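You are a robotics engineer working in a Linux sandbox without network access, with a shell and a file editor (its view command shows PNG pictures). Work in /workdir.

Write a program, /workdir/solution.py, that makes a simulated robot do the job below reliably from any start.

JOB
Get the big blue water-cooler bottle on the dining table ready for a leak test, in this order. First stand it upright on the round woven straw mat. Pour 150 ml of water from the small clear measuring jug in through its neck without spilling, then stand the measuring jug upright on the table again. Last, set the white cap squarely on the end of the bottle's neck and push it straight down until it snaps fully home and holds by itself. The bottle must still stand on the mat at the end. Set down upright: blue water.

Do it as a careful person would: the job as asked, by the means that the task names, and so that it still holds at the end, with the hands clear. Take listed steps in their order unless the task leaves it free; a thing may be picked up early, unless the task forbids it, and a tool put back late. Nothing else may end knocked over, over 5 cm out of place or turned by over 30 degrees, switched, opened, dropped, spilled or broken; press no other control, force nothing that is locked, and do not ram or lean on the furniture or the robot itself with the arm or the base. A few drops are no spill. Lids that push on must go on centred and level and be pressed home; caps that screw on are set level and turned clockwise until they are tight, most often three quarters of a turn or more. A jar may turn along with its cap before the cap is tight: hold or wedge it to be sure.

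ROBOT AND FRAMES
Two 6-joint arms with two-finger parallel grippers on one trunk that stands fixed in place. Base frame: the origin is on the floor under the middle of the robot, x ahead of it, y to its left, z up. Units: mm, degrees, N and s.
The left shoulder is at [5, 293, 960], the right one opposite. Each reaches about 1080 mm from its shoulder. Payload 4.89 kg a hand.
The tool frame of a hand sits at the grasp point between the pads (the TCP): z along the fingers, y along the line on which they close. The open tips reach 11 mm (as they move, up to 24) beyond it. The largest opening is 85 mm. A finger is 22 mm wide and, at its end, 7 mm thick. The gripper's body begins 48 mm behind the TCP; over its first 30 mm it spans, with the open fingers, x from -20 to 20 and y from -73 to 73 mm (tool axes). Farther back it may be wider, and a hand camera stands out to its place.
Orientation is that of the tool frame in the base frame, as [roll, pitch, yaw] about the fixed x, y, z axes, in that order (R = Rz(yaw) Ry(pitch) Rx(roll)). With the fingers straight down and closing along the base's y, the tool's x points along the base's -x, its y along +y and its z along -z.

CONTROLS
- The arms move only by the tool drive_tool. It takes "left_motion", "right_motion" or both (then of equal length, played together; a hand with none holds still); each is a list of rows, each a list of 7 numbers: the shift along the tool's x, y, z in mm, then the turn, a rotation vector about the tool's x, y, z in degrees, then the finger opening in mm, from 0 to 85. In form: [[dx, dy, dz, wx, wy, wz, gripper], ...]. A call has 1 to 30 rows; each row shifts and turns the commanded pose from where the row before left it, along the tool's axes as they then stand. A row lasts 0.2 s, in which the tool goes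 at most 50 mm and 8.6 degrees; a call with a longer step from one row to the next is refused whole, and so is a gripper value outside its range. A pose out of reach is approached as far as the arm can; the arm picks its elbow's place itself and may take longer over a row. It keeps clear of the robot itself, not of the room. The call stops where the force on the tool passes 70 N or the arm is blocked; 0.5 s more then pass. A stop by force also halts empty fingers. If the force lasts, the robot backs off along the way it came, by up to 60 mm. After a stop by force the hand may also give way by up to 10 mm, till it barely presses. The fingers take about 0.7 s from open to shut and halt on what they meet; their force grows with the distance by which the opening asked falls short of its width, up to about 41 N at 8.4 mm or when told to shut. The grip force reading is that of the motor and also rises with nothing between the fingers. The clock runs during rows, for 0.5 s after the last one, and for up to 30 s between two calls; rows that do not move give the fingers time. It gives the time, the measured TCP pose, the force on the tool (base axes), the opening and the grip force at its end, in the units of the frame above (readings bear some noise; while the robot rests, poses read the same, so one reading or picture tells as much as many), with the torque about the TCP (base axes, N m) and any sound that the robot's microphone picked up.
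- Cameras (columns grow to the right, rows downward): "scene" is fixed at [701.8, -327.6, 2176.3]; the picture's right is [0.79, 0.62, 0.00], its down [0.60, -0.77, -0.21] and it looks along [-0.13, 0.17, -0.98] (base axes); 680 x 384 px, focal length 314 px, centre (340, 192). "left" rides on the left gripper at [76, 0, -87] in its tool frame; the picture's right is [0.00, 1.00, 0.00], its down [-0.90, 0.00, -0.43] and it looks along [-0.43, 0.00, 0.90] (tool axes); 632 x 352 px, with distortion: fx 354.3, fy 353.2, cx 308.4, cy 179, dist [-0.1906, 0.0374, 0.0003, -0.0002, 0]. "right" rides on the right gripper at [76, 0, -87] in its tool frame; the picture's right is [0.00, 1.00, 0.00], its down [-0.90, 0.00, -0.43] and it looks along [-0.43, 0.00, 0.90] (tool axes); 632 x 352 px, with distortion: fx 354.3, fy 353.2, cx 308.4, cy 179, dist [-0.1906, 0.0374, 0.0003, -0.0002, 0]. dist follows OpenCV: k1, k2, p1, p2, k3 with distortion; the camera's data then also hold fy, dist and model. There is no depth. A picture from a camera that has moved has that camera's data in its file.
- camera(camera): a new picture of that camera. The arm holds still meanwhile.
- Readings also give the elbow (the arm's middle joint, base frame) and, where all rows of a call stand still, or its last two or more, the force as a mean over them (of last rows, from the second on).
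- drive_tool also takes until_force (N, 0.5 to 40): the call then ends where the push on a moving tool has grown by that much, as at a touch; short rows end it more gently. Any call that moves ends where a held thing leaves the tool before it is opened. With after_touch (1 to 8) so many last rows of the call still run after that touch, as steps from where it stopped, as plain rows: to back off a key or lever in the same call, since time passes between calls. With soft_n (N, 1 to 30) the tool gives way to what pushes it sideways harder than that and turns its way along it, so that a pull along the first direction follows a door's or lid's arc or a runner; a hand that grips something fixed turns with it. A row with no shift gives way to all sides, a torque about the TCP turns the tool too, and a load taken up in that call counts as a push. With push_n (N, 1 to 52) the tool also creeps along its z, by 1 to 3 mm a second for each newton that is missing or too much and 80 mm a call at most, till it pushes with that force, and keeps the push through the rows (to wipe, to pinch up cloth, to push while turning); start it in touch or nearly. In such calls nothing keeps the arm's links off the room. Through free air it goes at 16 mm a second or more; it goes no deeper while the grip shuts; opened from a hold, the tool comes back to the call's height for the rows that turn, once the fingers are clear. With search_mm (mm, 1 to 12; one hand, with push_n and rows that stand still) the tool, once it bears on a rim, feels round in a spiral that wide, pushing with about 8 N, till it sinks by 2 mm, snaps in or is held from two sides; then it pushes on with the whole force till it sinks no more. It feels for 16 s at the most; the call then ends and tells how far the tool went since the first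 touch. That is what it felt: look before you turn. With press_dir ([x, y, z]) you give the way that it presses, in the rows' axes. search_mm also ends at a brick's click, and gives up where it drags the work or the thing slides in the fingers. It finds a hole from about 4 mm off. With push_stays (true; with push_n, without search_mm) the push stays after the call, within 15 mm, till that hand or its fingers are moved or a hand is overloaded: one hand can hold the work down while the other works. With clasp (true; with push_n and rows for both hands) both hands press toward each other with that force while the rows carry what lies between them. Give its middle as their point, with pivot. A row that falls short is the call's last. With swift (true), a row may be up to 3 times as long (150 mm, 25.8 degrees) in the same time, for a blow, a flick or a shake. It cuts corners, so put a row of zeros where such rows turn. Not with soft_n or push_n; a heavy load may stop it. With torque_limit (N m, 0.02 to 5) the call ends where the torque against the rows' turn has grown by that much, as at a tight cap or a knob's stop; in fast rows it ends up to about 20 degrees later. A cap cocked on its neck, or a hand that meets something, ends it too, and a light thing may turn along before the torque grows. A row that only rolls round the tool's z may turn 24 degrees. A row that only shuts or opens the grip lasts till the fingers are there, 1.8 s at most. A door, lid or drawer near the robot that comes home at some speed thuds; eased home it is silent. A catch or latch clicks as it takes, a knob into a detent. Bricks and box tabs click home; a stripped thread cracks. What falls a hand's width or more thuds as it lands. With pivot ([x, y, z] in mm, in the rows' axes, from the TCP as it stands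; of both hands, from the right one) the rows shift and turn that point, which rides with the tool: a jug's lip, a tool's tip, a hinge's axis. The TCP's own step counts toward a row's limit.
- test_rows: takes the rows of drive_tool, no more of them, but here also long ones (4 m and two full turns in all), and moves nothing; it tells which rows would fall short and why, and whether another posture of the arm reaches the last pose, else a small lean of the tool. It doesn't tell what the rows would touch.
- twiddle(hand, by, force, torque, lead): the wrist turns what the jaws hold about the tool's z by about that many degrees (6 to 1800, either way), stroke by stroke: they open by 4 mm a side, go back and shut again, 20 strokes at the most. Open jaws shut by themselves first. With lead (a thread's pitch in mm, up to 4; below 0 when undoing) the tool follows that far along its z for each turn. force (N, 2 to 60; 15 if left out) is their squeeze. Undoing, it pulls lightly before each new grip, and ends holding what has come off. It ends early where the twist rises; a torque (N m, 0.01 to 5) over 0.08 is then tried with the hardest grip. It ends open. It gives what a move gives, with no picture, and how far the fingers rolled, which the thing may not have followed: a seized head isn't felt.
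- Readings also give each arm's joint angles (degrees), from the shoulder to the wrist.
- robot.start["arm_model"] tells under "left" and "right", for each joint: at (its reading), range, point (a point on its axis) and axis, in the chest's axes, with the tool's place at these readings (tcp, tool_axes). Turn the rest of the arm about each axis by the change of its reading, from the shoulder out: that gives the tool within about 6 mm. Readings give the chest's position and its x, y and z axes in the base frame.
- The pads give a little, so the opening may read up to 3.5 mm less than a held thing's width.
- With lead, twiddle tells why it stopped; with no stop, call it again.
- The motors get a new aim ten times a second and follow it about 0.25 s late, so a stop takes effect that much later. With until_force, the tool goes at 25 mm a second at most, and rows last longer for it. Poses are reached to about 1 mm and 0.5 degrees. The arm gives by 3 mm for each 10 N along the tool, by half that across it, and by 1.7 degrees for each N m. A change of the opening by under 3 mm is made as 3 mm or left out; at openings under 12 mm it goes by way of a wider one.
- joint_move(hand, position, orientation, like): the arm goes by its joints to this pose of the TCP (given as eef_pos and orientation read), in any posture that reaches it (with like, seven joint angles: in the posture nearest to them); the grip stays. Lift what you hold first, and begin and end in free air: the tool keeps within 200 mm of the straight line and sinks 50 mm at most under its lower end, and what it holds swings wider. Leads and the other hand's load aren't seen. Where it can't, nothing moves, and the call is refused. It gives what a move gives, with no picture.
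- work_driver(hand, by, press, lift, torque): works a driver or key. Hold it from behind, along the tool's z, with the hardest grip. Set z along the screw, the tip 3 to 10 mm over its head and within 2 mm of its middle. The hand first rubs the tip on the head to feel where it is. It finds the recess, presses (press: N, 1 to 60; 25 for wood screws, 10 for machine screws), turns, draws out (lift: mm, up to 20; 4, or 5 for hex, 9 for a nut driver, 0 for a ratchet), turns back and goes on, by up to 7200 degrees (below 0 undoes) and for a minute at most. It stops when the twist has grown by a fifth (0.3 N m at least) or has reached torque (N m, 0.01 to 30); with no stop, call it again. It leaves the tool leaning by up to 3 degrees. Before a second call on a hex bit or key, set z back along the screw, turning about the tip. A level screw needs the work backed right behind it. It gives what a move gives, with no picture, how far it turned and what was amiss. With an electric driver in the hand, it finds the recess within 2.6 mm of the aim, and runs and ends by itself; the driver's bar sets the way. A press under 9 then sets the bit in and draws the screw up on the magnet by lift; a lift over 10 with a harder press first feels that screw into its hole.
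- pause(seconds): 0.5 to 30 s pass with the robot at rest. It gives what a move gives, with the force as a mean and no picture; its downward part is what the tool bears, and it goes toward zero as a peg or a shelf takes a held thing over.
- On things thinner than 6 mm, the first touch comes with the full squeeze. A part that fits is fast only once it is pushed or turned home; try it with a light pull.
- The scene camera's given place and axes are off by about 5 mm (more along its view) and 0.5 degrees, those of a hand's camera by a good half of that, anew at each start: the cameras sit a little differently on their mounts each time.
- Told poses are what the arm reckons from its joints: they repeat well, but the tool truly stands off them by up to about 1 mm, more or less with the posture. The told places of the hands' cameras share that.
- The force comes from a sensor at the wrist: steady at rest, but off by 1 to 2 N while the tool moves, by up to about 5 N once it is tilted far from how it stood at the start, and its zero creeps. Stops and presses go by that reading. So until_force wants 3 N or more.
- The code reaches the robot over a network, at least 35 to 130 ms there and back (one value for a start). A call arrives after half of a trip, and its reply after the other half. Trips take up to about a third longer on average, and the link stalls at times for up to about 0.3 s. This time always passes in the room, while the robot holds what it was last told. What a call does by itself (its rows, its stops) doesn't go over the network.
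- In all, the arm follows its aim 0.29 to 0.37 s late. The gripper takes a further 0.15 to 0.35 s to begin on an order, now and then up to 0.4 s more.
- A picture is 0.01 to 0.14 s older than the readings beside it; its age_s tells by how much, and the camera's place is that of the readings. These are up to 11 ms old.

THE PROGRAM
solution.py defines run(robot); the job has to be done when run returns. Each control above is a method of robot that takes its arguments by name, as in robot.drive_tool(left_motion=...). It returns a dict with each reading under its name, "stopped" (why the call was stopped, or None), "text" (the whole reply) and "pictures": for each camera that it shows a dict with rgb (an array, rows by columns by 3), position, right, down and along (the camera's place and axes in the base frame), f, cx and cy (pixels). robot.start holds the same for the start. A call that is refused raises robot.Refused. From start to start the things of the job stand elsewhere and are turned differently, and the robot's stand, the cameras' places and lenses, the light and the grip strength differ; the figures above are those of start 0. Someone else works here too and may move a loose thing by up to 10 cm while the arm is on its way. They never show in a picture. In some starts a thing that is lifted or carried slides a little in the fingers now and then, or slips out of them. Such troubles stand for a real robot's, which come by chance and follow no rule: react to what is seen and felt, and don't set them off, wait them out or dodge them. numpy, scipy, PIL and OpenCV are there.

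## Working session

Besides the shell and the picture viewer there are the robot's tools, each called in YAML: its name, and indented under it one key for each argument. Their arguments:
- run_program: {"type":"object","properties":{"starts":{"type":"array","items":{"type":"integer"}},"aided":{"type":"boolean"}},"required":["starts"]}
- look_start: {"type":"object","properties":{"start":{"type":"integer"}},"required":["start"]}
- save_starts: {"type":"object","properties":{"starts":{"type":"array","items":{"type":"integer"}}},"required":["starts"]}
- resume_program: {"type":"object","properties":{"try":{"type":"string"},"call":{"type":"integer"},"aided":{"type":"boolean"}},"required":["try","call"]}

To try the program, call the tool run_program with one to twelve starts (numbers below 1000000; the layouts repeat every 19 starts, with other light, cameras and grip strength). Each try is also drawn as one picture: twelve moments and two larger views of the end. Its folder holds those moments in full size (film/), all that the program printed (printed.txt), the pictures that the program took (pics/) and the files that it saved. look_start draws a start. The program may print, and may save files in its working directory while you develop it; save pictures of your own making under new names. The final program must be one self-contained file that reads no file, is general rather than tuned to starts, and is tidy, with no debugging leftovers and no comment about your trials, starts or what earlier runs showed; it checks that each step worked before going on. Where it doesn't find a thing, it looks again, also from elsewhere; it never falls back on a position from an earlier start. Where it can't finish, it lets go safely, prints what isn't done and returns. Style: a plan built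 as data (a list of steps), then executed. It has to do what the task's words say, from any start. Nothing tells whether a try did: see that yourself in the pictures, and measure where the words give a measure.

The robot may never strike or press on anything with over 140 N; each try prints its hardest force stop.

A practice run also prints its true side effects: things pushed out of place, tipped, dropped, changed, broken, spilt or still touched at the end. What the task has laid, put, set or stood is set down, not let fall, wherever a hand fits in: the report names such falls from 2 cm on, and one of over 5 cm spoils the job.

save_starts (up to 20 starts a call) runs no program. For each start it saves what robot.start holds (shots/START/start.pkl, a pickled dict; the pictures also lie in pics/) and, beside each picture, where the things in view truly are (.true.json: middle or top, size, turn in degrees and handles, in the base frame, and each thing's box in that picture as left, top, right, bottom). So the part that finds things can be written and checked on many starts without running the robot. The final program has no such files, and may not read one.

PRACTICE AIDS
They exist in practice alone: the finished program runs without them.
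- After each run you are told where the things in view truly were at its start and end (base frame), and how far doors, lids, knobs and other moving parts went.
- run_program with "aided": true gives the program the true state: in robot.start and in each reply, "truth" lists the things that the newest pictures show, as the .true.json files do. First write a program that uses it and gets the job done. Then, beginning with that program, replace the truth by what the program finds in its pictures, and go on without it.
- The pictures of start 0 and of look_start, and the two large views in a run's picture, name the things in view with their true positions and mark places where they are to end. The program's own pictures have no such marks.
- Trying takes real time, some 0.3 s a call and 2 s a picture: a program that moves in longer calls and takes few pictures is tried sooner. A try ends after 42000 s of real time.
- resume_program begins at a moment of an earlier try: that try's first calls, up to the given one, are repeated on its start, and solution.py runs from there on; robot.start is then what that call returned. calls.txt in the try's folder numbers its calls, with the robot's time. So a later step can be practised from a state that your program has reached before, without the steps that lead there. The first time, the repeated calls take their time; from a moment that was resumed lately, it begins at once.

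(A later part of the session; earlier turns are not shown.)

```bash
cd /workdir; ls; ls dev; wc -l dev/p*.py solution.py; cat dev/build.sh
```

```text
dev
dev_old
pics
runs
shots
solution.py
start0
base.py
build.sh
cam.py
dv.py
e1.py
e10.py
e11.py
e12.py
e13.py
e2.py
e3.py
e4.py
e5.py
e6.py
e7.py
e8.py
e9.py
ecommon.py
fake.py
fk.sh
layouts.pkl
mont.py
mpk.py
p1_geom.py
p2_motion.py
p3_vision.py
p4_find.py
p5_job.py
tail.py
   163 dev/p1_geom.py
   280 dev/p2_motion.py
   157 dev/p3_vision.py
   181 dev/p4_find.py
   673 dev/p5_job.py
  1454 solution.py
  2908 total
#!/bin/bash
cd /workdir/dev; cat p1_geom.py p2_motion.py p3_vision.py p4_find.py p5_job.py ${1:+tail.py $1} > ../solution.py
```

```bash
cd /workdir; cat dev/p1_geom.py dev/p2_motion.py
```

```text
"""Get a water-cooler bottle ready for a leak test: stand it on the mat, pour 150 ml in, press its cap on.

The right hand carries the bottle and then watches its neck; the left hand handles the jug and the cap.
Things are found by fitting their outlines to the pictures. PLAN, at the end, lists the steps.
"""
import collections
import itertools
import math

import cv2
import numpy as np
from scipy import ndimage, optimize
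from scipy.spatial.transform import Rotation

UP = np.array([0.0, 0.0, 1.0])
HANDS = ("left", "right")

# What is asked, and the sizes of the things (mm).
POUR_ML = 150.0
TABLE = 755.0
TABLE_MIDDLE, TABLE_REACH = (780.0, 80.0), (400.0, 680.0)
MAT_RADIUS, MAT_HEIGHT = 140.0, 4.0
BOTTLE_RADIUS, BOTTLE_HEIGHT, NECK_RADIUS = 135.0, 478.0, 27.5
BOTTLE_PROFILE = [(129, 0), (133, 20), (133, 316), (131, 333), (127, 349), (119, 363), (106, 375), (89, 380)]
JUG_HEIGHT, JUG_FLOOR, BASE_RADIUS, RIM_RADIUS, BORE_RADIUS, BORE_TAPER = 125.0, 4.0, 40.0, 44.7, 38.5, 0.036
BAR_RADIUS, BAR_HEIGHT = 5.3, 109.0
CAP_RADIUS, CAP_HEIGHT = 31.0, 32.0


# ---------------------------------------------------------------- geometry

def unit(v):
    v = np.asarray(v, float)
    return v / np.linalg.norm(v, axis=-1, keepdims=True)


def heading(deg):
    a = np.radians(deg)
    return np.stack([np.cos(a), np.sin(a), np.zeros_like(a)], -1)


def bearing(v):
    return math.degrees(math.atan2(v[1], v[0]))


def wrap(deg):
    return (deg + 180.0) % 360.0 - 180.0


def at(xy, z):
    return np.array([xy[0], xy[1], z], float)


def gap(a, b):
    """Horizontal distance between two points."""
    return math.hypot(a[0] - b[0], a[1] - b[1])


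def turn(axis, deg):
    return Rotation.from_rotvec(unit(axis) * math.radians(deg)).as_matrix()


def pose(p, R=np.eye(3)):
    T = np.eye(4)
    T[:3, :3], T[:3, 3] = R, p
    return T


def moved(T, shift):
    return pose(T[:3, 3] + shift, T[:3, :3])


def apply(T, points):
    return np.asarray(points, float) @ T[:3, :3].T + T[:3, 3]


def aim(yaw, down, flip=False):
    """Tool axes: fingers toward a heading, dipped, closing level; camera on top unless flipped."""
    h, d = heading(yaw), math.radians(down)
    z = h * math.cos(d) - UP * math.sin(d)
    x = (h * math.sin(d) + UP * math.cos(d)) * (-1 if flip else 1)
    return np.column_stack([x, np.cross(z, x), z])


def between(A, B, n=12):
    """Poses on the straight way from A to B, both included."""
    w = Rotation.from_matrix(A[:3, :3].T @ B[:3, :3]).as_rotvec()
    s = np.linspace(0, 1, n + 1)[:, None]
    T = np.tile(np.eye(4), (n + 1, 1, 1))
    T[:, :3, :3] = A[:3, :3] @ Rotation.from_rotvec(s * w).as_matrix()
    T[:, :3, 3] = A[:3, 3] + s * (B[:3, 3] - A[:3, 3])
    return T


# ---------------------------------------------------------------- kinematics

CAMERA_AT = np.array([76.0, 0.0, -87.0])
CAMERA_DIP = 25.5


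class Kinematics:
    """Closed-form model of one arm (elbow up, wrist not flipped), on arrays of poses."""

    def __init__(self, start, hand):
        model = start["arm_model"][hand]
        point, axis = np.array(model["point"]), np.array(model["axis"])
        self.mirror = np.array([1.0, -1.0 if hand == "left" else 1.0, 1.0])
        self.base = point[0] + start["chest position"]
        self.upper = np.linalg.norm(np.cross(point[3] - point[1], axis[1]))
        self.fore = np.linalg.norm(np.cross(point[4] - point[3], axis[1]))
        self.side = abs((point[5] - point[0]) @ axis[1])
        self.wrist = abs((point[6] - point[5]) @ axis[5])
        self.hand = abs((np.array(model["tcp"]) - point[5]) @ axis[6])
        self.range = np.delete(np.array(model["range"]), 2, 0)

    def joints(self, T):
        """Joint angles for tool poses; NaN where they are out of reach."""
        T = np.asarray(T).reshape(-1, 4, 4)
        x, z = T[:, :3, 0] * self.mirror, T[:, :3, 2] * self.mirror
        w = (T[:, :3, 3] - self.base) * self.mirror - self.hand * z
        with np.errstate(invalid="ignore"):
            q1 = np.arctan2(w[:, 1], w[:, 0]) - np.arcsin(self.side / np.hypot(w[:, 0], w[:, 1]))
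            u, n = heading(np.degrees(q1)), heading(np.degrees(q1) + 90)
            a = unit(np.cross(z, n))
            c = w - self.wrist * a
            r, h = (c * u).sum(1), c[:, 2]
            q3 = np.arccos((r * r + h * h - self.upper ** 2 - self.fore ** 2) / (2 * self.upper * self.fore))
            q2 = np.arctan2(r, h) - np.arctan2(self.fore * np.sin(q3), self.upper + self.fore * np.cos(q3))
            q4 = q2 + q3 - np.arctan2(-a[:, 2], (a * u).sum(1))
            q5 = np.arccos((z * n).sum(1))
            q6 = np.arctan2(-(np.cross(z, a) * x).sum(1), -(a * x).sum(1))
        q = np.degrees(np.stack([q1, q2, q3, q4, q5, q6], 1))
        middle = self.range[3].mean()
        q[:, 3] = middle + wrap(q[:, 3] - middle)
        return q

    def forward(self, q):
        """Tool poses for joint angles, and the corner points of the links."""
        q = np.asarray(q, float).reshape(-1, 6)
        u, n = heading(q[:, 0]), heading(q[:, 0] + 90)
        _, q2, q3, q4, q5, q6 = np.radians(q).T[:, :, None]
        phi = q2 + q3 - q4
        elbow = self.upper * (np.sin(q2) * u + np.cos(q2) * UP)
        wrist = elbow + self.fore * (np.sin(q2 + q3) * u + np.cos(q2 + q3) * UP)
        a = np.cos(phi) * u - np.sin(phi) * UP
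        z = np.cos(q5) * n - np.sin(q5) * (np.sin(phi) * u + np.cos(phi) * UP)
        x = -np.cos(q6) * a - np.sin(q6) * np.cross(z, a)
        w = wrist + self.side * n + self.wrist * a
        corners = np.stack([self.side * n, elbow + self.side * n, elbow, wrist, wrist + self.side * n, w], 1)
        x, z = x * self.mirror, z * self.mirror
        T = np.tile(np.eye(4), (len(q), 1, 1))
        T[:, :3, :3] = np.stack([x, np.cross(z, x), z], 2)
        T[:, :3, 3] = w * self.mirror + self.base + self.hand * z
        return T, corners * self.mirror + self.base

    def ease(self, q):
        """Degrees by which a joint path keeps off its limits, a stretched elbow and a straight wrist."""
        if np.isnan(q).any() or (len(q) > 1 and np.abs(np.diff(q, axis=0)).max() > 60):
            return -1.0
        room = np.minimum(q - self.range[:, 0], self.range[:, 1] - q)
        room[:, 2] = np.minimum(room[:, 2], q[:, 2] - 12)
        room[:, 4] = np.minimum(room[:, 4] - 5, q[:, 4] - 12)
        return room.min()


# ---------------------------------------------------------------- arms

class Trouble(Exception):
    """A step went wrong; another attempt, from the step `back_to` if one is named, may put it right."""

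    def __init__(self, what, back_to=None):
        super().__init__(what)
        self.back_to = back_to


# Balls that wrap the hand: x, y, z in the tool frame, and radius.
HAND_BALLS = np.array([[0, 0, -75, 36], [0, 0, -110, 42], [0, 0, -150, 45], [0, 0, -195, 50],
                       [76, 0, -100, 28], [45, 0, -105, 28]], float)
LINK_RADII = (62, 60, 48, 50, 50)
NO_LOAD = np.zeros((0, 4))
# Changes of the six joints that leave the tool's slope as it is.
SWERVES = np.array([[1, 0, 0, 0, 0, 0], [0, 1, 0, 1, 0, 0], [0, 0, 1, 1, 0, 0], [0, 0, 0, 0, 0, 0.3]])
# Balls that wrap a carried thing: x, y, z from its foot, and radius.
LOADS = {"jug": np.array([[0, 0, 45, 45], [0, 0, 20, 52], [0, 0, 100, 52], [-70, 0, 45, 20], [-70, 0, 97, 20]], float),
         "cap": np.array([[x, y, 16, 18] for x in (-14, 14) for y in (-14, 14)], float),
         "bottle": NO_LOAD}
# For each thing: the opening that goes round it, the opening asked for to hold it, and the widths then read.
# The thin cap is held lightly, so that it stays round.
OPENINGS = {"bottle": 85.0, "jug": 36.0, "cap": 80.0}
SQUEEZES = {"bottle": 0.0, "jug": 0.0, "cap": 55.0}
WIDTHS = {"bottle": (49.0, 60.0), "jug": (1.2, 9.0), "cap": (52.0, 64.0)}


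def finger_balls(opening):
    half = opening / 2
    one = [[0, half + 2, 4, 9], [0, half + 4, -14, 12], [0, half + 10, -36, 16], [0, half + 12, -62, 20]]
    return np.array(one + [[x, -y, z, r] for x, y, z, r in one], float)


def room_around(points, radii, posts, floor=TABLE):
    """Distances from balls to the table and to upright posts (xy, radius, top)."""
    room = points[..., 2] - floor - radii
    for xy, radius, top in posts:
        side = np.hypot(points[..., 0] - xy[0], points[..., 1] - xy[1]) - radius
        over = points[..., 2] - top
        away = np.where((side > 0) & (over > 0), np.hypot(side, over), np.maximum(side, over))
        room = np.minimum(room, away - radii)
    return room


class Arm:
    """One arm: its readings, its clearance from the room and its moves."""

    def __init__(self, cell, hand):
        self.cell, self.hand = cell, hand
        self.kin = Kinematics(cell.robot.start, hand)
        self.opening = 85.0
        self.mount = np.zeros(6)
        self.shunned = []
        self.holds, self.grip, self.load = None, None, NO_LOAD

    def read(self, name):
        return np.array(self.cell.state[f"{self.hand}_{name}"], float)

    @property
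    def tool(self):
        return pose(self.read("eef_pos"), Rotation.from_euler("xyz", self.read("orientation"), degrees=True).as_matrix())

    @property
    def joints(self):
        q = self.kin.joints(self.tool)
        return np.delete(self.read("joint angles"), 2)[None] if np.isnan(q).any() else q

    @property
    def held(self):
        """The pose of the held thing's foot."""
        return self.tool @ self.grip

    @property
    def other(self):
        return next(arm for arm in self.cell.arms if arm is not self)

    def balls(self, q, opening=None, load=None):
        """Centres and radii of balls that wrap the arm, the hand and what it holds."""
        T, corners = self.kin.forward(q)
        centres, radii = [], []
        for i, radius in enumerate(LINK_RADII):
            s = np.linspace(0, 1, 9 if i in (0, 2) else 3)[None, :, None]
            centres.append(corners[:, i, None] * (1 - s) + corners[:, i + 1, None] * s)
            radii += [radius] * s.size
        local = np.vstack([HAND_BALLS, finger_balls(self.opening if opening is None else opening),
                           self.load if load is None else load])
        centres.append(np.einsum("nij,kj->nki", T[:, :3, :3], local[:, :3]) + T[:, None, :3, 3])
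        return np.concatenate(centres, 1), np.concatenate([radii, local[:, 3]])

    def room(self, q, posts, opening=None, load=None, alone=False, floor=TABLE):
        """Least clearance along a joint path from the table, the posts and the other arm."""
        centres, radii = self.balls(q, opening, load)
        room = room_around(centres, radii, posts, floor).min()
        if not alone:
            theirs, their_radii = self.other.balls(self.other.joints)
            apart = np.linalg.norm(centres[:, :, None] - theirs[0], axis=-1) - radii[:, None] - their_radii
            room = min(room, apart.min() - 15)
        return room

    def rate(self, poses, posts, enough=30.0, **how):
        """How comfortably the tool passes these poses: below zero it cannot, one is all one needs."""
        q = self.kin.joints(poses)
        ease = self.kin.ease(q)
        if ease <= 0:
            return -1.0
        return min(math.sqrt(ease / 30.0), self.room(q, posts, **how) / enough, 1.0)

    def drive(self, rows, **options):
        rows = [[float(v) for v in row] for row in rows]
        return self.cell.note(self.cell.robot.drive_tool(**{f"{self.hand}_motion": rows}, **options))

    def rows_through(self, poses):
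        rows, A = [], self.tool
        for B in poses:
            step = np.linalg.inv(A) @ B
            rows.append([*step[:3, 3], *Rotation.from_matrix(step[:3, :3]).as_rotvec(degrees=True), self.opening])
            A = B
        return rows

    def follow(self, path, speed=220.0, spin=38.0):
        """Lead the tool along a path of poses, starting and ending gently (mm/s, degrees/s)."""
        path = np.concatenate([self.tool[None], np.asarray(path).reshape(-1, 4, 4)])
        turns = Rotation.from_matrix(path[:, :3, :3])
        steps = (turns[:-1].inv() * turns[1:]).as_rotvec()
        time = np.maximum(np.linalg.norm(np.diff(path[:, :3, 3], axis=0), axis=1) / speed,
                          np.degrees(np.linalg.norm(steps, axis=1)) / spin)
        time = np.concatenate([[0], np.cumsum(time + 1e-6)])
        calls = math.ceil(time[-1] / 4.6)
        share = time[-1] / calls
        pace = np.ones(math.ceil(share / 0.2) + 5)
        for i, slow in enumerate((0.15, 0.5, 0.85)):
            pace[i] = pace[-1 - i] = slow
        for call in range(calls):
            ticks = share * (call + np.cumsum(pace) / pace.sum())
            k = np.clip(np.searchsorted(time, ticks) - 1, 0, len(steps) - 1)
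            s = ((ticks - time[k]) / (time[k + 1] - time[k]))[:, None]
            poses = np.tile(np.eye(4), (len(k), 1, 1))
            poses[:, :3, :3] = (turns[k] * Rotation.from_rotvec(steps[k] * s)).as_matrix()
            poses[:, :3, 3] = path[k, :3, 3] * (1 - s) + path[k + 1, :3, 3] * s
            stopped = self.drive(self.rows_through(poses))["stopped"]
            if stopped:
                raise Trouble(f"the {self.hand} arm was stopped: {stopped}")
            if np.linalg.norm(self.tool[:3, 3] - poses[-1, :3, 3]) > 12:
                raise Trouble(f"the {self.hand} arm fell short of its way")

    def line(self, goal, speed=150.0, spin=30.0):
        self.follow(goal, speed, spin)

    def shift(self, by, speed=150.0):
        self.follow(moved(self.tool, by), speed)

    def route(self, goal, posts):
        """A clear joint path to a pose: straight if possible, else over one or two postures in between."""
        start, end = self.joints[0], self.kin.joints(goal)[0]
        if np.isnan(end).any():
            return None
        need = min(35.0, self.room(start, posts) - 3, self.room(end, posts) - 3)
        chance = np.random.default_rng(0)
        detours = [[]]
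        for spread in (8, 16, 30):
            for shares in ([0.5], [0.1], [0.9], [0.15, 0.85]):
                detours += [[start + (end - start) * s + chance.normal(0, spread, 4) @ SWERVES for s in shares]
                            for _ in range(25)]
        ways = sorted((np.array([start, *via, end]) for via in detours),
                      key=lambda way: np.linalg.norm(np.diff(way, axis=0), axis=1).sum())
        ease = min(5.0, self.kin.ease(start[None]) - 1, self.kin.ease(end[None]) - 1)
        for way in ways:
            q = np.concatenate([np.linspace(a, b, 2 + int(np.abs(b - a)[:5].max() / 3 + abs(b - a)[5] / 10))
                                for a, b in zip(way, way[1:])])
            if self.kin.ease(q) >= ease and self.room(q, posts, alone=True) >= need and self.room(q, posts) >= need:
                return q
        return None

    def travel(self, goal, posts, speed=230.0, spin=40.0):
        q = self.route(goal, posts)
        if q is None:
            raise Trouble(f"no clear way for the {self.hand} arm")
        path = self.kin.forward(q)[0]
        if self.holds == "jug":
            lean = np.cross(path[:, :3, :3] @ self.grip[:3, 2], UP)
            path[:, :3, :3] = Rotation.from_rotvec(lean).as_matrix() @ path[:, :3, :3]
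        self.follow(path, speed, spin)

    def park(self, posts):
        self.travel(self.kin.forward([-25, -5, 65, 70, 90, 60])[0][0], posts)

    def jaws(self, opening):
        self.opening = float(opening)
        self.drive([[0, 0, 0, 0, 0, 0, opening]])
        return float(self.read("width"))

    def feel_along(self, path, force=9.0):
        """Lead the tool slowly along a path of poses; it is trouble if it meets anything."""
        poses = [self.tool]
        for goal in path:
            poses += list(between(poses[-1], goal, 1 + int(np.linalg.norm((goal - poses[-1])[:3, 3]) / 12))[1:])
        if self.drive(self.rows_through(poses[1:]), until_force=force)["stopped"]:
            self.line(poses[0], 60)
            raise Trouble(f"the {self.hand} hand met something on its way")

    def push_down(self, force, rows, **options):
        down = self.tool[:3, :3].T @ -UP
        self.drive([[0, 0, 0, 0, 0, 0, self.opening]] * rows, push_n=force, press_dir=down.tolist(), **options)

    def touch_down(self, reach, force, step):
        """Lower the tool until it meets something; tell whether it did."""
        count = min(30, math.ceil(reach / step))
        down = self.tool[:3, :3].T @ -UP * reach / count
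        return bool(self.drive([[*down, 0, 0, 0, self.opening]] * count, until_force=force)["stopped"])

    def grasp(self, name, foot):
        """Shut the fingers on a thing whose foot has this pose; `grip` is that pose in the tool frame."""
        self.holds, self.grip = name, np.linalg.inv(self.tool) @ foot
        self.load = np.column_stack([apply(self.grip, LOADS[name][:, :3]), LOADS[name][:, 3]])
        self.jaws(SQUEEZES[name])
        self.check_hold()

    def holding(self):
        least, most = WIDTHS[self.holds]
        return least < self.read("width") < most and self.read("grip_force") > 1.5

    def check_hold(self):
        if not self.holding():
            raise Trouble(f"the {self.holds} is not between the fingers")

    def release(self, back):
        """Open the fingers, and draw them back by so far."""
        opening = OPENINGS[self.holds]
        self.holds, self.grip, self.load = None, None, NO_LOAD
        self.jaws(opening)
        self.line(backed(self.tool, back), 200)

    def set_down(self, height):
        """Lower the held thing until a top at about this height bears it."""
        def over():
            return self.held[2, 3] - height

        if over() > 40:
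            self.shift(-UP * (over() - 26), 180)
        for _ in range(5):
            before = over()
            self.touch_down(max(before, 0) + 5, 5.0, 3.0)
            if over() < 3.5 or before - over() < 1.5:
                return

    def view(self, masked=True):
        """A picture of the hand's camera; if masked, the part where the fingers may show is left out of fits."""
        data = self.cell.robot.camera(camera=self.hand)["pictures"][self.hand]
        return Picture(data, self.mount, float(self.read("width")) if masked else None)

    def shun(self):
        """Remember that the view from here was of no use, so that the next one is taken from elsewhere."""
        self.shunned.append(self.tool)

    def best(self, choices, posts, **how):
        """The easiest of several paths (arrays of poses), each given with a penalty; None if none is clear."""
        here = self.joints[0]

        def merit(choice):
            path, penalty = choice
            rate = self.rate(path, posts, **how)
            penalty += any(np.allclose(path[0, :3], tool[:3], atol=[0.25, 0.25, 0.25, 60]) for tool in self.shunned)
            return rate - penalty - np.abs(self.kin.joints(path[0]) - here).max() / 900 if rate > 0.35 else -np.inf

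        merits = [merit(choice) for choice in choices]
        return choices[int(np.argmax(merits))][0] if max(merits) > -np.inf else None


def viewpoint(target, yaw, down, distance, flip=False):
    """Tool pose whose camera looks at a point from this heading, dip and distance."""
    R = aim(yaw, down + (CAMERA_DIP if flip else -CAMERA_DIP), flip)
    return pose(np.asarray(target) - aim(yaw, down)[:, 2] * distance - R @ CAMERA_AT, R)


def backed(tool, distance):
    """A tool pose drawn back along its fingers."""
    return moved(tool, -tool[:3, 2] * distance)
```

```bash
cd /workdir; cat dev/p3_vision.py dev/p4_find.py
```

```text
# ---------------------------------------------------------------- pictures

TINTS = {
    "blue": lambda r, g, b: np.log((b + 12) / (r + 12)),
    "straw": lambda r, g, b: (np.minimum(r, g) - b) / 100,
    "pale": lambda r, g, b: b / 100,
    "teal": lambda r, g, b: np.log((g + 12) / (r + 12)) * 2,
}


class Picture:
    """A picture with its camera's geometry; `opening` tells where a hand camera's fingers hide the view."""

    def __init__(self, data, mount=np.zeros(6), opening=None):
        self.rgb = np.asarray(data["rgb"], np.float32)
        u, _, v = np.linalg.svd([data["right"], data["down"], data["along"]])
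        self.told = np.array(data["position"], float), u @ v
        self.focal = np.array([data["f"], data.get("fy", data["f"])], float)
        self.middle = np.array([data["cx"], data["cy"]], float)
        self.dist = np.array(data.get("dist", np.zeros(5)), float)
        self.opening = opening
        self.remount(mount)

    def remount(self, mount):
        """Correct the told camera pose by a shift and a turn along its own axes."""
        eye, axes = self.told
        self.eye = eye + mount[:3] @ axes
        self.axes = Rotation.from_rotvec(mount[3:], degrees=True).as_matrix() @ axes

    def project(self, points):
        """Pixels of points, and whether the picture can show them."""
        q = (points - self.eye) @ self.axes.T
        depth = np.maximum(q[..., 2], 1.0)
        x, y = q[..., 0] / depth, q[..., 1] / depth
        k1, k2, p1, p2, k3 = self.dist
        r = x * x + y * y
        bulge = 1 + r * (k1 + r * (k2 + r * k3))
        uv = np.stack([x * bulge + 2 * p1 * x * y + p2 * (r + 2 * x * x),
                       y * bulge + 2 * p2 * x * y + p1 * (r + 2 * y * y)], -1) * self.focal + self.middle
        shown = (r < 2.5) & (uv > 3).all(-1) & (uv < np.array(self.rgb.shape[1::-1]) - 4).all(-1)
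        if self.opening is not None:
            shown &= (y < 0.08) | (np.abs(x) < self.opening / 270 - 0.03) | (depth < 95)
        return uv, shown

    def layers(self, tint, blur):
        """The picture as one tint, or with no tint as its three colours."""
        colours = np.moveaxis(self.rgb, 2, 0)
        return [cv2.GaussianBlur(layer, (0, 0), blur) for layer in ([TINTS[tint](*colours)] if tint else colours)]

    def trace(self, outline):
        """Pixels of an outline, their outward normals and whether they are shown."""
        uv, shown = self.project(outline)
        along, out = uv[..., 1, :] - uv[..., 0, :], uv[..., 2, :] - uv[..., 0, :]
        normal = unit(along[..., ::-1] * [1, -1] + 1e-9)
        return uv[..., 0, :], normal * np.sign((normal * out).sum(-1, keepdims=True)), shown[..., 0]


def sample(layer, uv):
    return ndimage.map_coordinates(layer, [uv[..., 1], uv[..., 0]], order=1, mode="nearest")


def outline_of(points, along, outward):
    """An outline: each point with a step along it and a step out of the thing."""
    return np.stack(np.broadcast_arrays(points, points + along, points + outward), -2)


def ring(centre, radius, count=72):
    """Outline of a level circle."""
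    out = heading(np.arange(count) * 360 / count)
    return outline_of(np.asarray(centre)[..., None, :] + out * np.asarray(radius)[..., None], np.cross(UP, out), out)


def contour(foot, profile, eye, count=72):
    """Outline of an upright round body with a (radius, height) profile, as seen from above it."""
    out = heading(np.arange(count) * 360 / count)
    radius, height = np.asarray(profile, float).T
    foot = np.asarray(foot)[..., None, :]
    toward = ((eye - foot) * out).sum(-1, keepdims=True)
    k = np.argmax((radius - toward) / np.maximum(eye[2] - foot[..., 2:] - height, 1), -1)
    return outline_of(foot + out * radius[k, None] + UP * height[k, None], np.cross(UP, out), out)


def flanks(foot, radius, heights, eye):
    """Outline of an upright tube as seen from its side; the radius may differ with the height."""
    foot = np.asarray(foot)[..., None, :]
    radius = np.tile(np.broadcast_to(radius, len(heights)), 2)[:, None]
    toward = (eye - foot) * [1, 1, 0]
    near = radius / np.linalg.norm(toward, axis=-1, keepdims=True)
    sides = np.repeat([[-1.0], [1.0]], len(heights), 0)
    out = unit(toward) * near + sides * np.cross(UP, unit(toward)) * np.sqrt(1 - np.minimum(near, 0.99) ** 2)
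    return outline_of(foot + out * radius + UP * np.tile(heights, 2)[:, None], UP, out)


def support(picture, outlines, tint, enough, width=2.0):
    """For each outline, from -1 to 1: how much of it has more of a tint just inside than just outside."""
    layer, = picture.layers(tint, width * 0.6)
    uv, normal, shown = picture.trace(outlines)
    step = sample(layer, uv - normal * width) - sample(layer, uv + normal * width)
    return (np.clip(step / enough, -1, 1) * shown).sum(-1) / np.maximum(shown.sum(-1), shown.shape[-1] * 0.45)


def alignment(picture, outlines, blur=1.0):
    """For each outline, from -1 to 1: how much of it runs along an edge of any colour."""
    slopes = np.array([np.gradient(layer) for layer in picture.layers(None, 0.9)])
    down, right = slopes[:, 0], slopes[:, 1]
    cos, sin, power = (cv2.GaussianBlur(layer.sum(0), (0, 0), blur)
                       for layer in (right ** 2 - down ** 2, 2 * right * down, right ** 2 + down ** 2))
    power += 3 * np.median(power)
    uv, normal, shown = picture.trace(outlines)
    nx, ny = normal[..., 0], normal[..., 1]
    along = sample(cos / power, uv) * (nx * nx - ny * ny) + sample(sin / power, uv) * 2 * nx * ny
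    return (along * shown).sum(-1) / np.maximum(shown.sum(-1), shown.shape[-1] * 0.45)


def edges(picture, outline, layers, reach):
    """Where a tint falls (or the colour changes) most steeply across an outline: pixels, normals and weights."""
    uv, normal, shown = picture.trace(outline)
    offsets = np.arange(-reach - 1, reach + 1.1, 0.25)
    across = np.array([sample(layer, uv[:, None] + normal[:, None] * offsets[:, None]) for layer in layers])
    fall = across[..., :-8] - across[..., 8:]
    fall = fall[0] if len(layers) == 1 else np.linalg.norm(fall, axis=0)
    offsets = offsets[4:-4]
    best = np.argmax(fall * (1 - 0.3 * (offsets / reach) ** 2), 1)
    steep = fall[np.arange(len(fall)), best]
    weight = np.maximum(fall - 0.6 * steep[:, None], 0) * (np.abs(offsets - offsets[best, None]) <= 1.5) + 1e-12
    steep = np.maximum(steep, 0) * shown * (np.abs(offsets[best]) < reach)
    trust = np.sqrt(np.minimum(steep / (np.percentile(steep, 70) + 1e-9), 1))
    return uv + normal * (weight @ offsets / weight.sum(1))[:, None], normal, trust


def fit(views, guess, spread, reaches=(5, 3, 2), blur=0.9):
    """Fit parameters to edges. A view is (picture, tint, function from parameters to an outline).

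    Returns the parameters and the share of the shown outline that lies on an edge.
    """
    guess = params = np.array(guess, float)
    tinted = [picture.layers(tint, blur) for picture, tint, _ in views]
    for reach in reaches:
        found = [edges(picture, shape(params), layers, reach) for (picture, _, shape), layers in zip(views, tinted)]
        uv, normal, weight = map(np.concatenate, zip(*found))

        def misses(p):
            model = np.concatenate([picture.project(shape(p)[:, 0])[0] for picture, _, shape in views])
            return ((model - uv) * normal).sum(1)

        params = optimize.least_squares(lambda p: np.append(misses(p) * weight, (p - guess) / spread), params,
                                        loss="cauchy", f_scale=max(0.5, reach / 4), xtol=1e-6).x
    shown = sum(picture.trace(shape(params))[2].sum() for picture, _, shape in views)
    return params, ((np.abs(misses(params)) < 1.0) & (weight > 0.4)).sum() / max(shown, 0.3 * len(uv))


def spots(centre, reach, step, height):
    """A level grid of places."""
    x, y = np.meshgrid(*[np.arange(c - r, c + r + 1, step) for c, r in zip(centre, np.broadcast_to(reach, 2))])
    return np.stack([x.ravel(), y.ravel(), np.full(x.size, height)], 1)


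# ---------------------------------------------------------------- finding the things

def jug_contour(foot, eye, count):
    return contour(foot, [(BASE_RADIUS, 0), (RIM_RADIUS, JUG_HEIGHT)], eye, count)


# For each thing: its outline from (foot, eye, number of points), its tint, a clear step of that tint,
# and the least score that counts as seen.
LOOKS = {
    "bottle": (lambda foot, eye, count: contour(foot, BOTTLE_PROFILE, eye, count), "blue", 0.25, 0.55),
    "mat": (lambda foot, eye, count: ring(foot + UP * MAT_HEIGHT, MAT_RADIUS, count), "straw", 0.2, 0.35),
    "cap": (lambda foot, eye, count: ring(foot + UP * CAP_HEIGHT, CAP_RADIUS, count), "pale", 0.8, 0.7),
    "jug": (jug_contour, "blue", 0.3, 0.45),
}


def swollen(outline, by):
    """An outline moved outward by so many mm."""
    return outline + (outline[..., 2:, :] - outline[..., :1, :]) * by


def find(picture, name, near, reach, floor=TABLE, posts=()):
    """The foot of a thing that stands within reach of a place, and neither in nor behind a post; or None."""
    shape, tint, enough, least = LOOKS[name]
    step = 2 * math.sqrt(np.prod(np.broadcast_to(reach, 2)) / 10000)
    places = spots(near, reach, step, floor)
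    sight = places + (picture.eye - places) * np.linspace(0, 0.3, 7)[:, None, None]
    places = places[room_around(sight, 10.0, posts, -np.inf).min(0) > 0]
    scale = picture.focal[0] / np.linalg.norm(picture.eye - shape(at(near, floor), picture.eye, 8)[:, 0], axis=1).min()
    width = max(2.0, 0.7 * step * scale)
    outlines = shape(places, picture.eye, 32)
    score = (support(picture, outlines, tint, enough, width) + alignment(picture, outlines, width * 0.6)) / 2
    if score.max() < least:
        return None
    view = picture, None if name == "mat" else tint, lambda p: swollen(shape(at(p, floor), picture.eye, 96), p[2])
    found, share = fit([view], [*places[score.argmax(), :2], 0], np.array([30, 30, 1]), (width + 2, 3, 2))
    return at(found, floor) if share > 0.4 else None


def bore(height):
    """The jug's inner radius at a height above its foot."""
    return BORE_RADIUS + BORE_TAPER * height


def water_outline(middle, count=120):
    return ring(middle, bore(middle[..., 2:] - TABLE)[..., 0, None], count)


def find_water(picture, near, reach):
    """The middle of the water's surface in the standing jug, or None."""
    found = []
    for level in (14, 34, 54):
        places = spots(near, reach, 3.0, TABLE + level)
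        score = support(picture, water_outline(places, 24), "teal", 0.25, 4.0)
        if score.max() > 0.35:
            middle, share = fit([(picture, "teal", water_outline)], places[score.argmax()], 30, (8, 4, 2))
            if share > 0.7 and JUG_FLOOR < middle[2] - TABLE < 85:
                found.append((share, middle))
    return max(found, key=lambda one: one[0])[1] if found else None


def handle_outline(foot, yaws):
    """Both sides of the handle's upper and lower bar."""
    out = heading(np.asarray(yaws, float))[..., None, :]
    side = np.cross(UP, out) * np.repeat([[-1.0], [1.0]], 16, 0)
    radii = np.tile(np.r_[np.linspace(49, 78, 11), np.linspace(50, 72, 5)], 2)[:, None]
    heights = np.tile([BAR_HEIGHT] * 11 + [30.0] * 5, 2)[:, None]
    return outline_of(foot + out * radii + side * BAR_RADIUS + UP * heights, out, side)


def find_handle(picture, foot):
    """The heading of the jug's handle, or None."""
    yaws = np.arange(0, 360, 0.5)
    score = alignment(picture, handle_outline(foot, yaws), 1.2)
    yaw = yaws[score.argmax()]
    rival = score[np.abs(wrap(yaws - yaw)) > 14].max()
    return yaw if score.max() > max(0.2, 1.4 * rival) else None


def neck_outline(foot, eye):
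    """The neck's two sides, as seen from near its height."""
    return flanks(foot, NECK_RADIUS + 0.5, np.linspace(BOTTLE_HEIGHT - 38, BOTTLE_HEIGHT - 6, 16), eye)


def find_neck(pictures, near, reach=14.0):
    """The foot of the bottle whose neck these near-level pictures show, or None."""
    places = spots(near, reach, 1.0, near[2])
    score = np.mean([support(p, neck_outline(places, p.eye), "blue", 0.25) for p in pictures], 0)
    best = np.argmax(score - np.linalg.norm(places - near, axis=1) / (20 * reach))
    xy, share = fit([(p, "blue", lambda xy, p=p: neck_outline(at(xy, near[2]), p.eye)) for p in pictures],
                    places[best, :2], 3.0, (3, 2))
    return at(xy, near[2]) if score[best] > 0.6 and share > 0.6 else None


def neck_offset(picture, foot):
    """By how much the neck shows to the right of its place, above it and thicker (mm), or None."""
    rim = ring(foot + UP * BOTTLE_HEIGHT, NECK_RADIUS, 48)
    far = (rim[:, 0] - foot) @ unit((foot - picture.eye) * [1, 1, 0]) > 10
    outline = np.concatenate([neck_outline(foot, picture.eye), rim[far]])
    shifts = np.array(list(itertools.product(range(-14, 15), repeat=2)), float)
    across = np.array([picture.axes[0], UP])
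    score = support(picture, outline + (shifts @ across)[:, None, None], "blue", 0.25)
    offset, share = fit([(picture, "blue", lambda p: swollen(outline, p[2]) + p[:2] @ across)],
                        [*shifts[score.argmax()], 0], np.array([5, 5, 2]), (4, 3, 2))
    return offset if share > 0.7 else None


def true_mount(pictures, caps):
    """The camera's offset on its mount that makes its views of the cap agree, and what misfit is left."""
    rims = []
    for picture, cap in zip(pictures, caps):
        top, _ = fit([(picture, "pale", lambda p: ring(p, CAP_RADIUS, 96))], cap + UP * CAP_HEIGHT, 20)
        rims.append(ring(top, CAP_RADIUS, 24)[:, 0] - picture.eye)
    seen = [rim @ picture.axes.T for rim, picture in zip(rims, pictures)]

    def misses(p):
        result = [p[:3] / 12, p[3:6] / 1.2, [(p[8] - CAP_RADIUS) / 0.6]]
        for picture, rays in zip(pictures, seen):
            picture.remount(p[:6])
            rays = rays @ picture.axes
            rim = picture.eye + rays * (TABLE + CAP_HEIGHT - picture.eye[2]) / rays[:, 2:]
            result.append(np.linalg.norm(rim[:, :2] - p[6:8], axis=1) - p[8])
        return np.concatenate(result)

    result = optimize.least_squares(misses, [0, 0, 0, 0, 0, 0, *caps[-1][:2], CAP_RADIUS])
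    return result.x, np.abs(result.fun[7:]).max()


def jug_outline(frame, eye):
    """The sides and the rim of the jug in this pose."""
    heights = np.linspace(14, JUG_HEIGHT - 10, 24)
    radii = np.interp(heights, [0, JUG_HEIGHT], [BASE_RADIUS, RIM_RADIUS]) - 0.5
    sides = flanks(np.zeros(3), radii, heights, apply(np.linalg.inv(frame), eye))
    return apply(frame, np.concatenate([sides, ring(UP * JUG_HEIGHT, RIM_RADIUS - 0.5, 24)]))


def squeezed(frame, width):
    """The frame of the cap, which gives to this width along its y axis."""
    return frame @ np.diag([1, min(width / (2 * CAP_RADIUS), 1), 1, 1])


def cap_outline(frame, eye):
    """The cap in this pose, as seen from its side and a little above."""
    eye = apply(np.linalg.inv(frame), eye)
    ends = contour(np.zeros(3), [(CAP_RADIUS, 0), (CAP_RADIUS, CAP_HEIGHT)], eye, 48)
    return apply(frame, np.concatenate([ends, flanks(np.zeros(3), CAP_RADIUS, np.linspace(3, CAP_HEIGHT - 3, 10), eye)]))


def find_motion(picture, tint, outline, pivot, axes, reach):
    """How a thing has moved from where its outline is expected, as a motion in the room; or None.

    It may have slid along the first two of `axes`, and swung about the third at `pivot`, by up to `reach`.
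    """
    def motions(amounts):
        T = np.tile(np.eye(4), (len(amounts), 1, 1))
        T[:, :3, :3] = Rotation.from_rotvec(amounts[:, 2:] * axes[2], degrees=True).as_matrix()
        T[:, :3, 3] = pivot - T[:, :3, :3] @ pivot + amounts[:, :2] @ np.array(axes[:2])
        return T

    def posed(amounts):
        return np.array([apply(T, outline) for T in motions(amounts)])

    grid = np.array(list(itertools.product(*[np.linspace(-r, r, n) for r, n in zip(reach, (13, 15, 7))])))
    outlines = posed(grid)
    score = alignment(picture, outlines, 2.0)
    if tint:
        score = (score + support(picture, outlines, tint, 0.3, 3.0)) / 2
    best = np.argmax(score - 0.03 * np.linalg.norm(grid / reach, axis=1))
    amounts, share = fit([(picture, tint, lambda p: posed(p[None])[0])], grid[best], np.array(reach) / 2, (4, 3, 2))
    return motions(amounts[None])[0] if score[best] > 0.25 and share > 0.45 else None


def bare_wood(picture, places, radius):
    """Which of these places have nothing but bare table top around them."""
    red, green, blue = picture.layers(None, 1.0)
    wood = np.float32(red > 1.33 * green) * (red > 1.5 * blue)
    around = ring(places, np.array([0.5, 1.0])[:, None, None] * radius, 16)[..., 0, :]
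    uv, shown = picture.project(around)
    return (sample(wood, uv) * shown).mean((0, 2)) > 0.97
```

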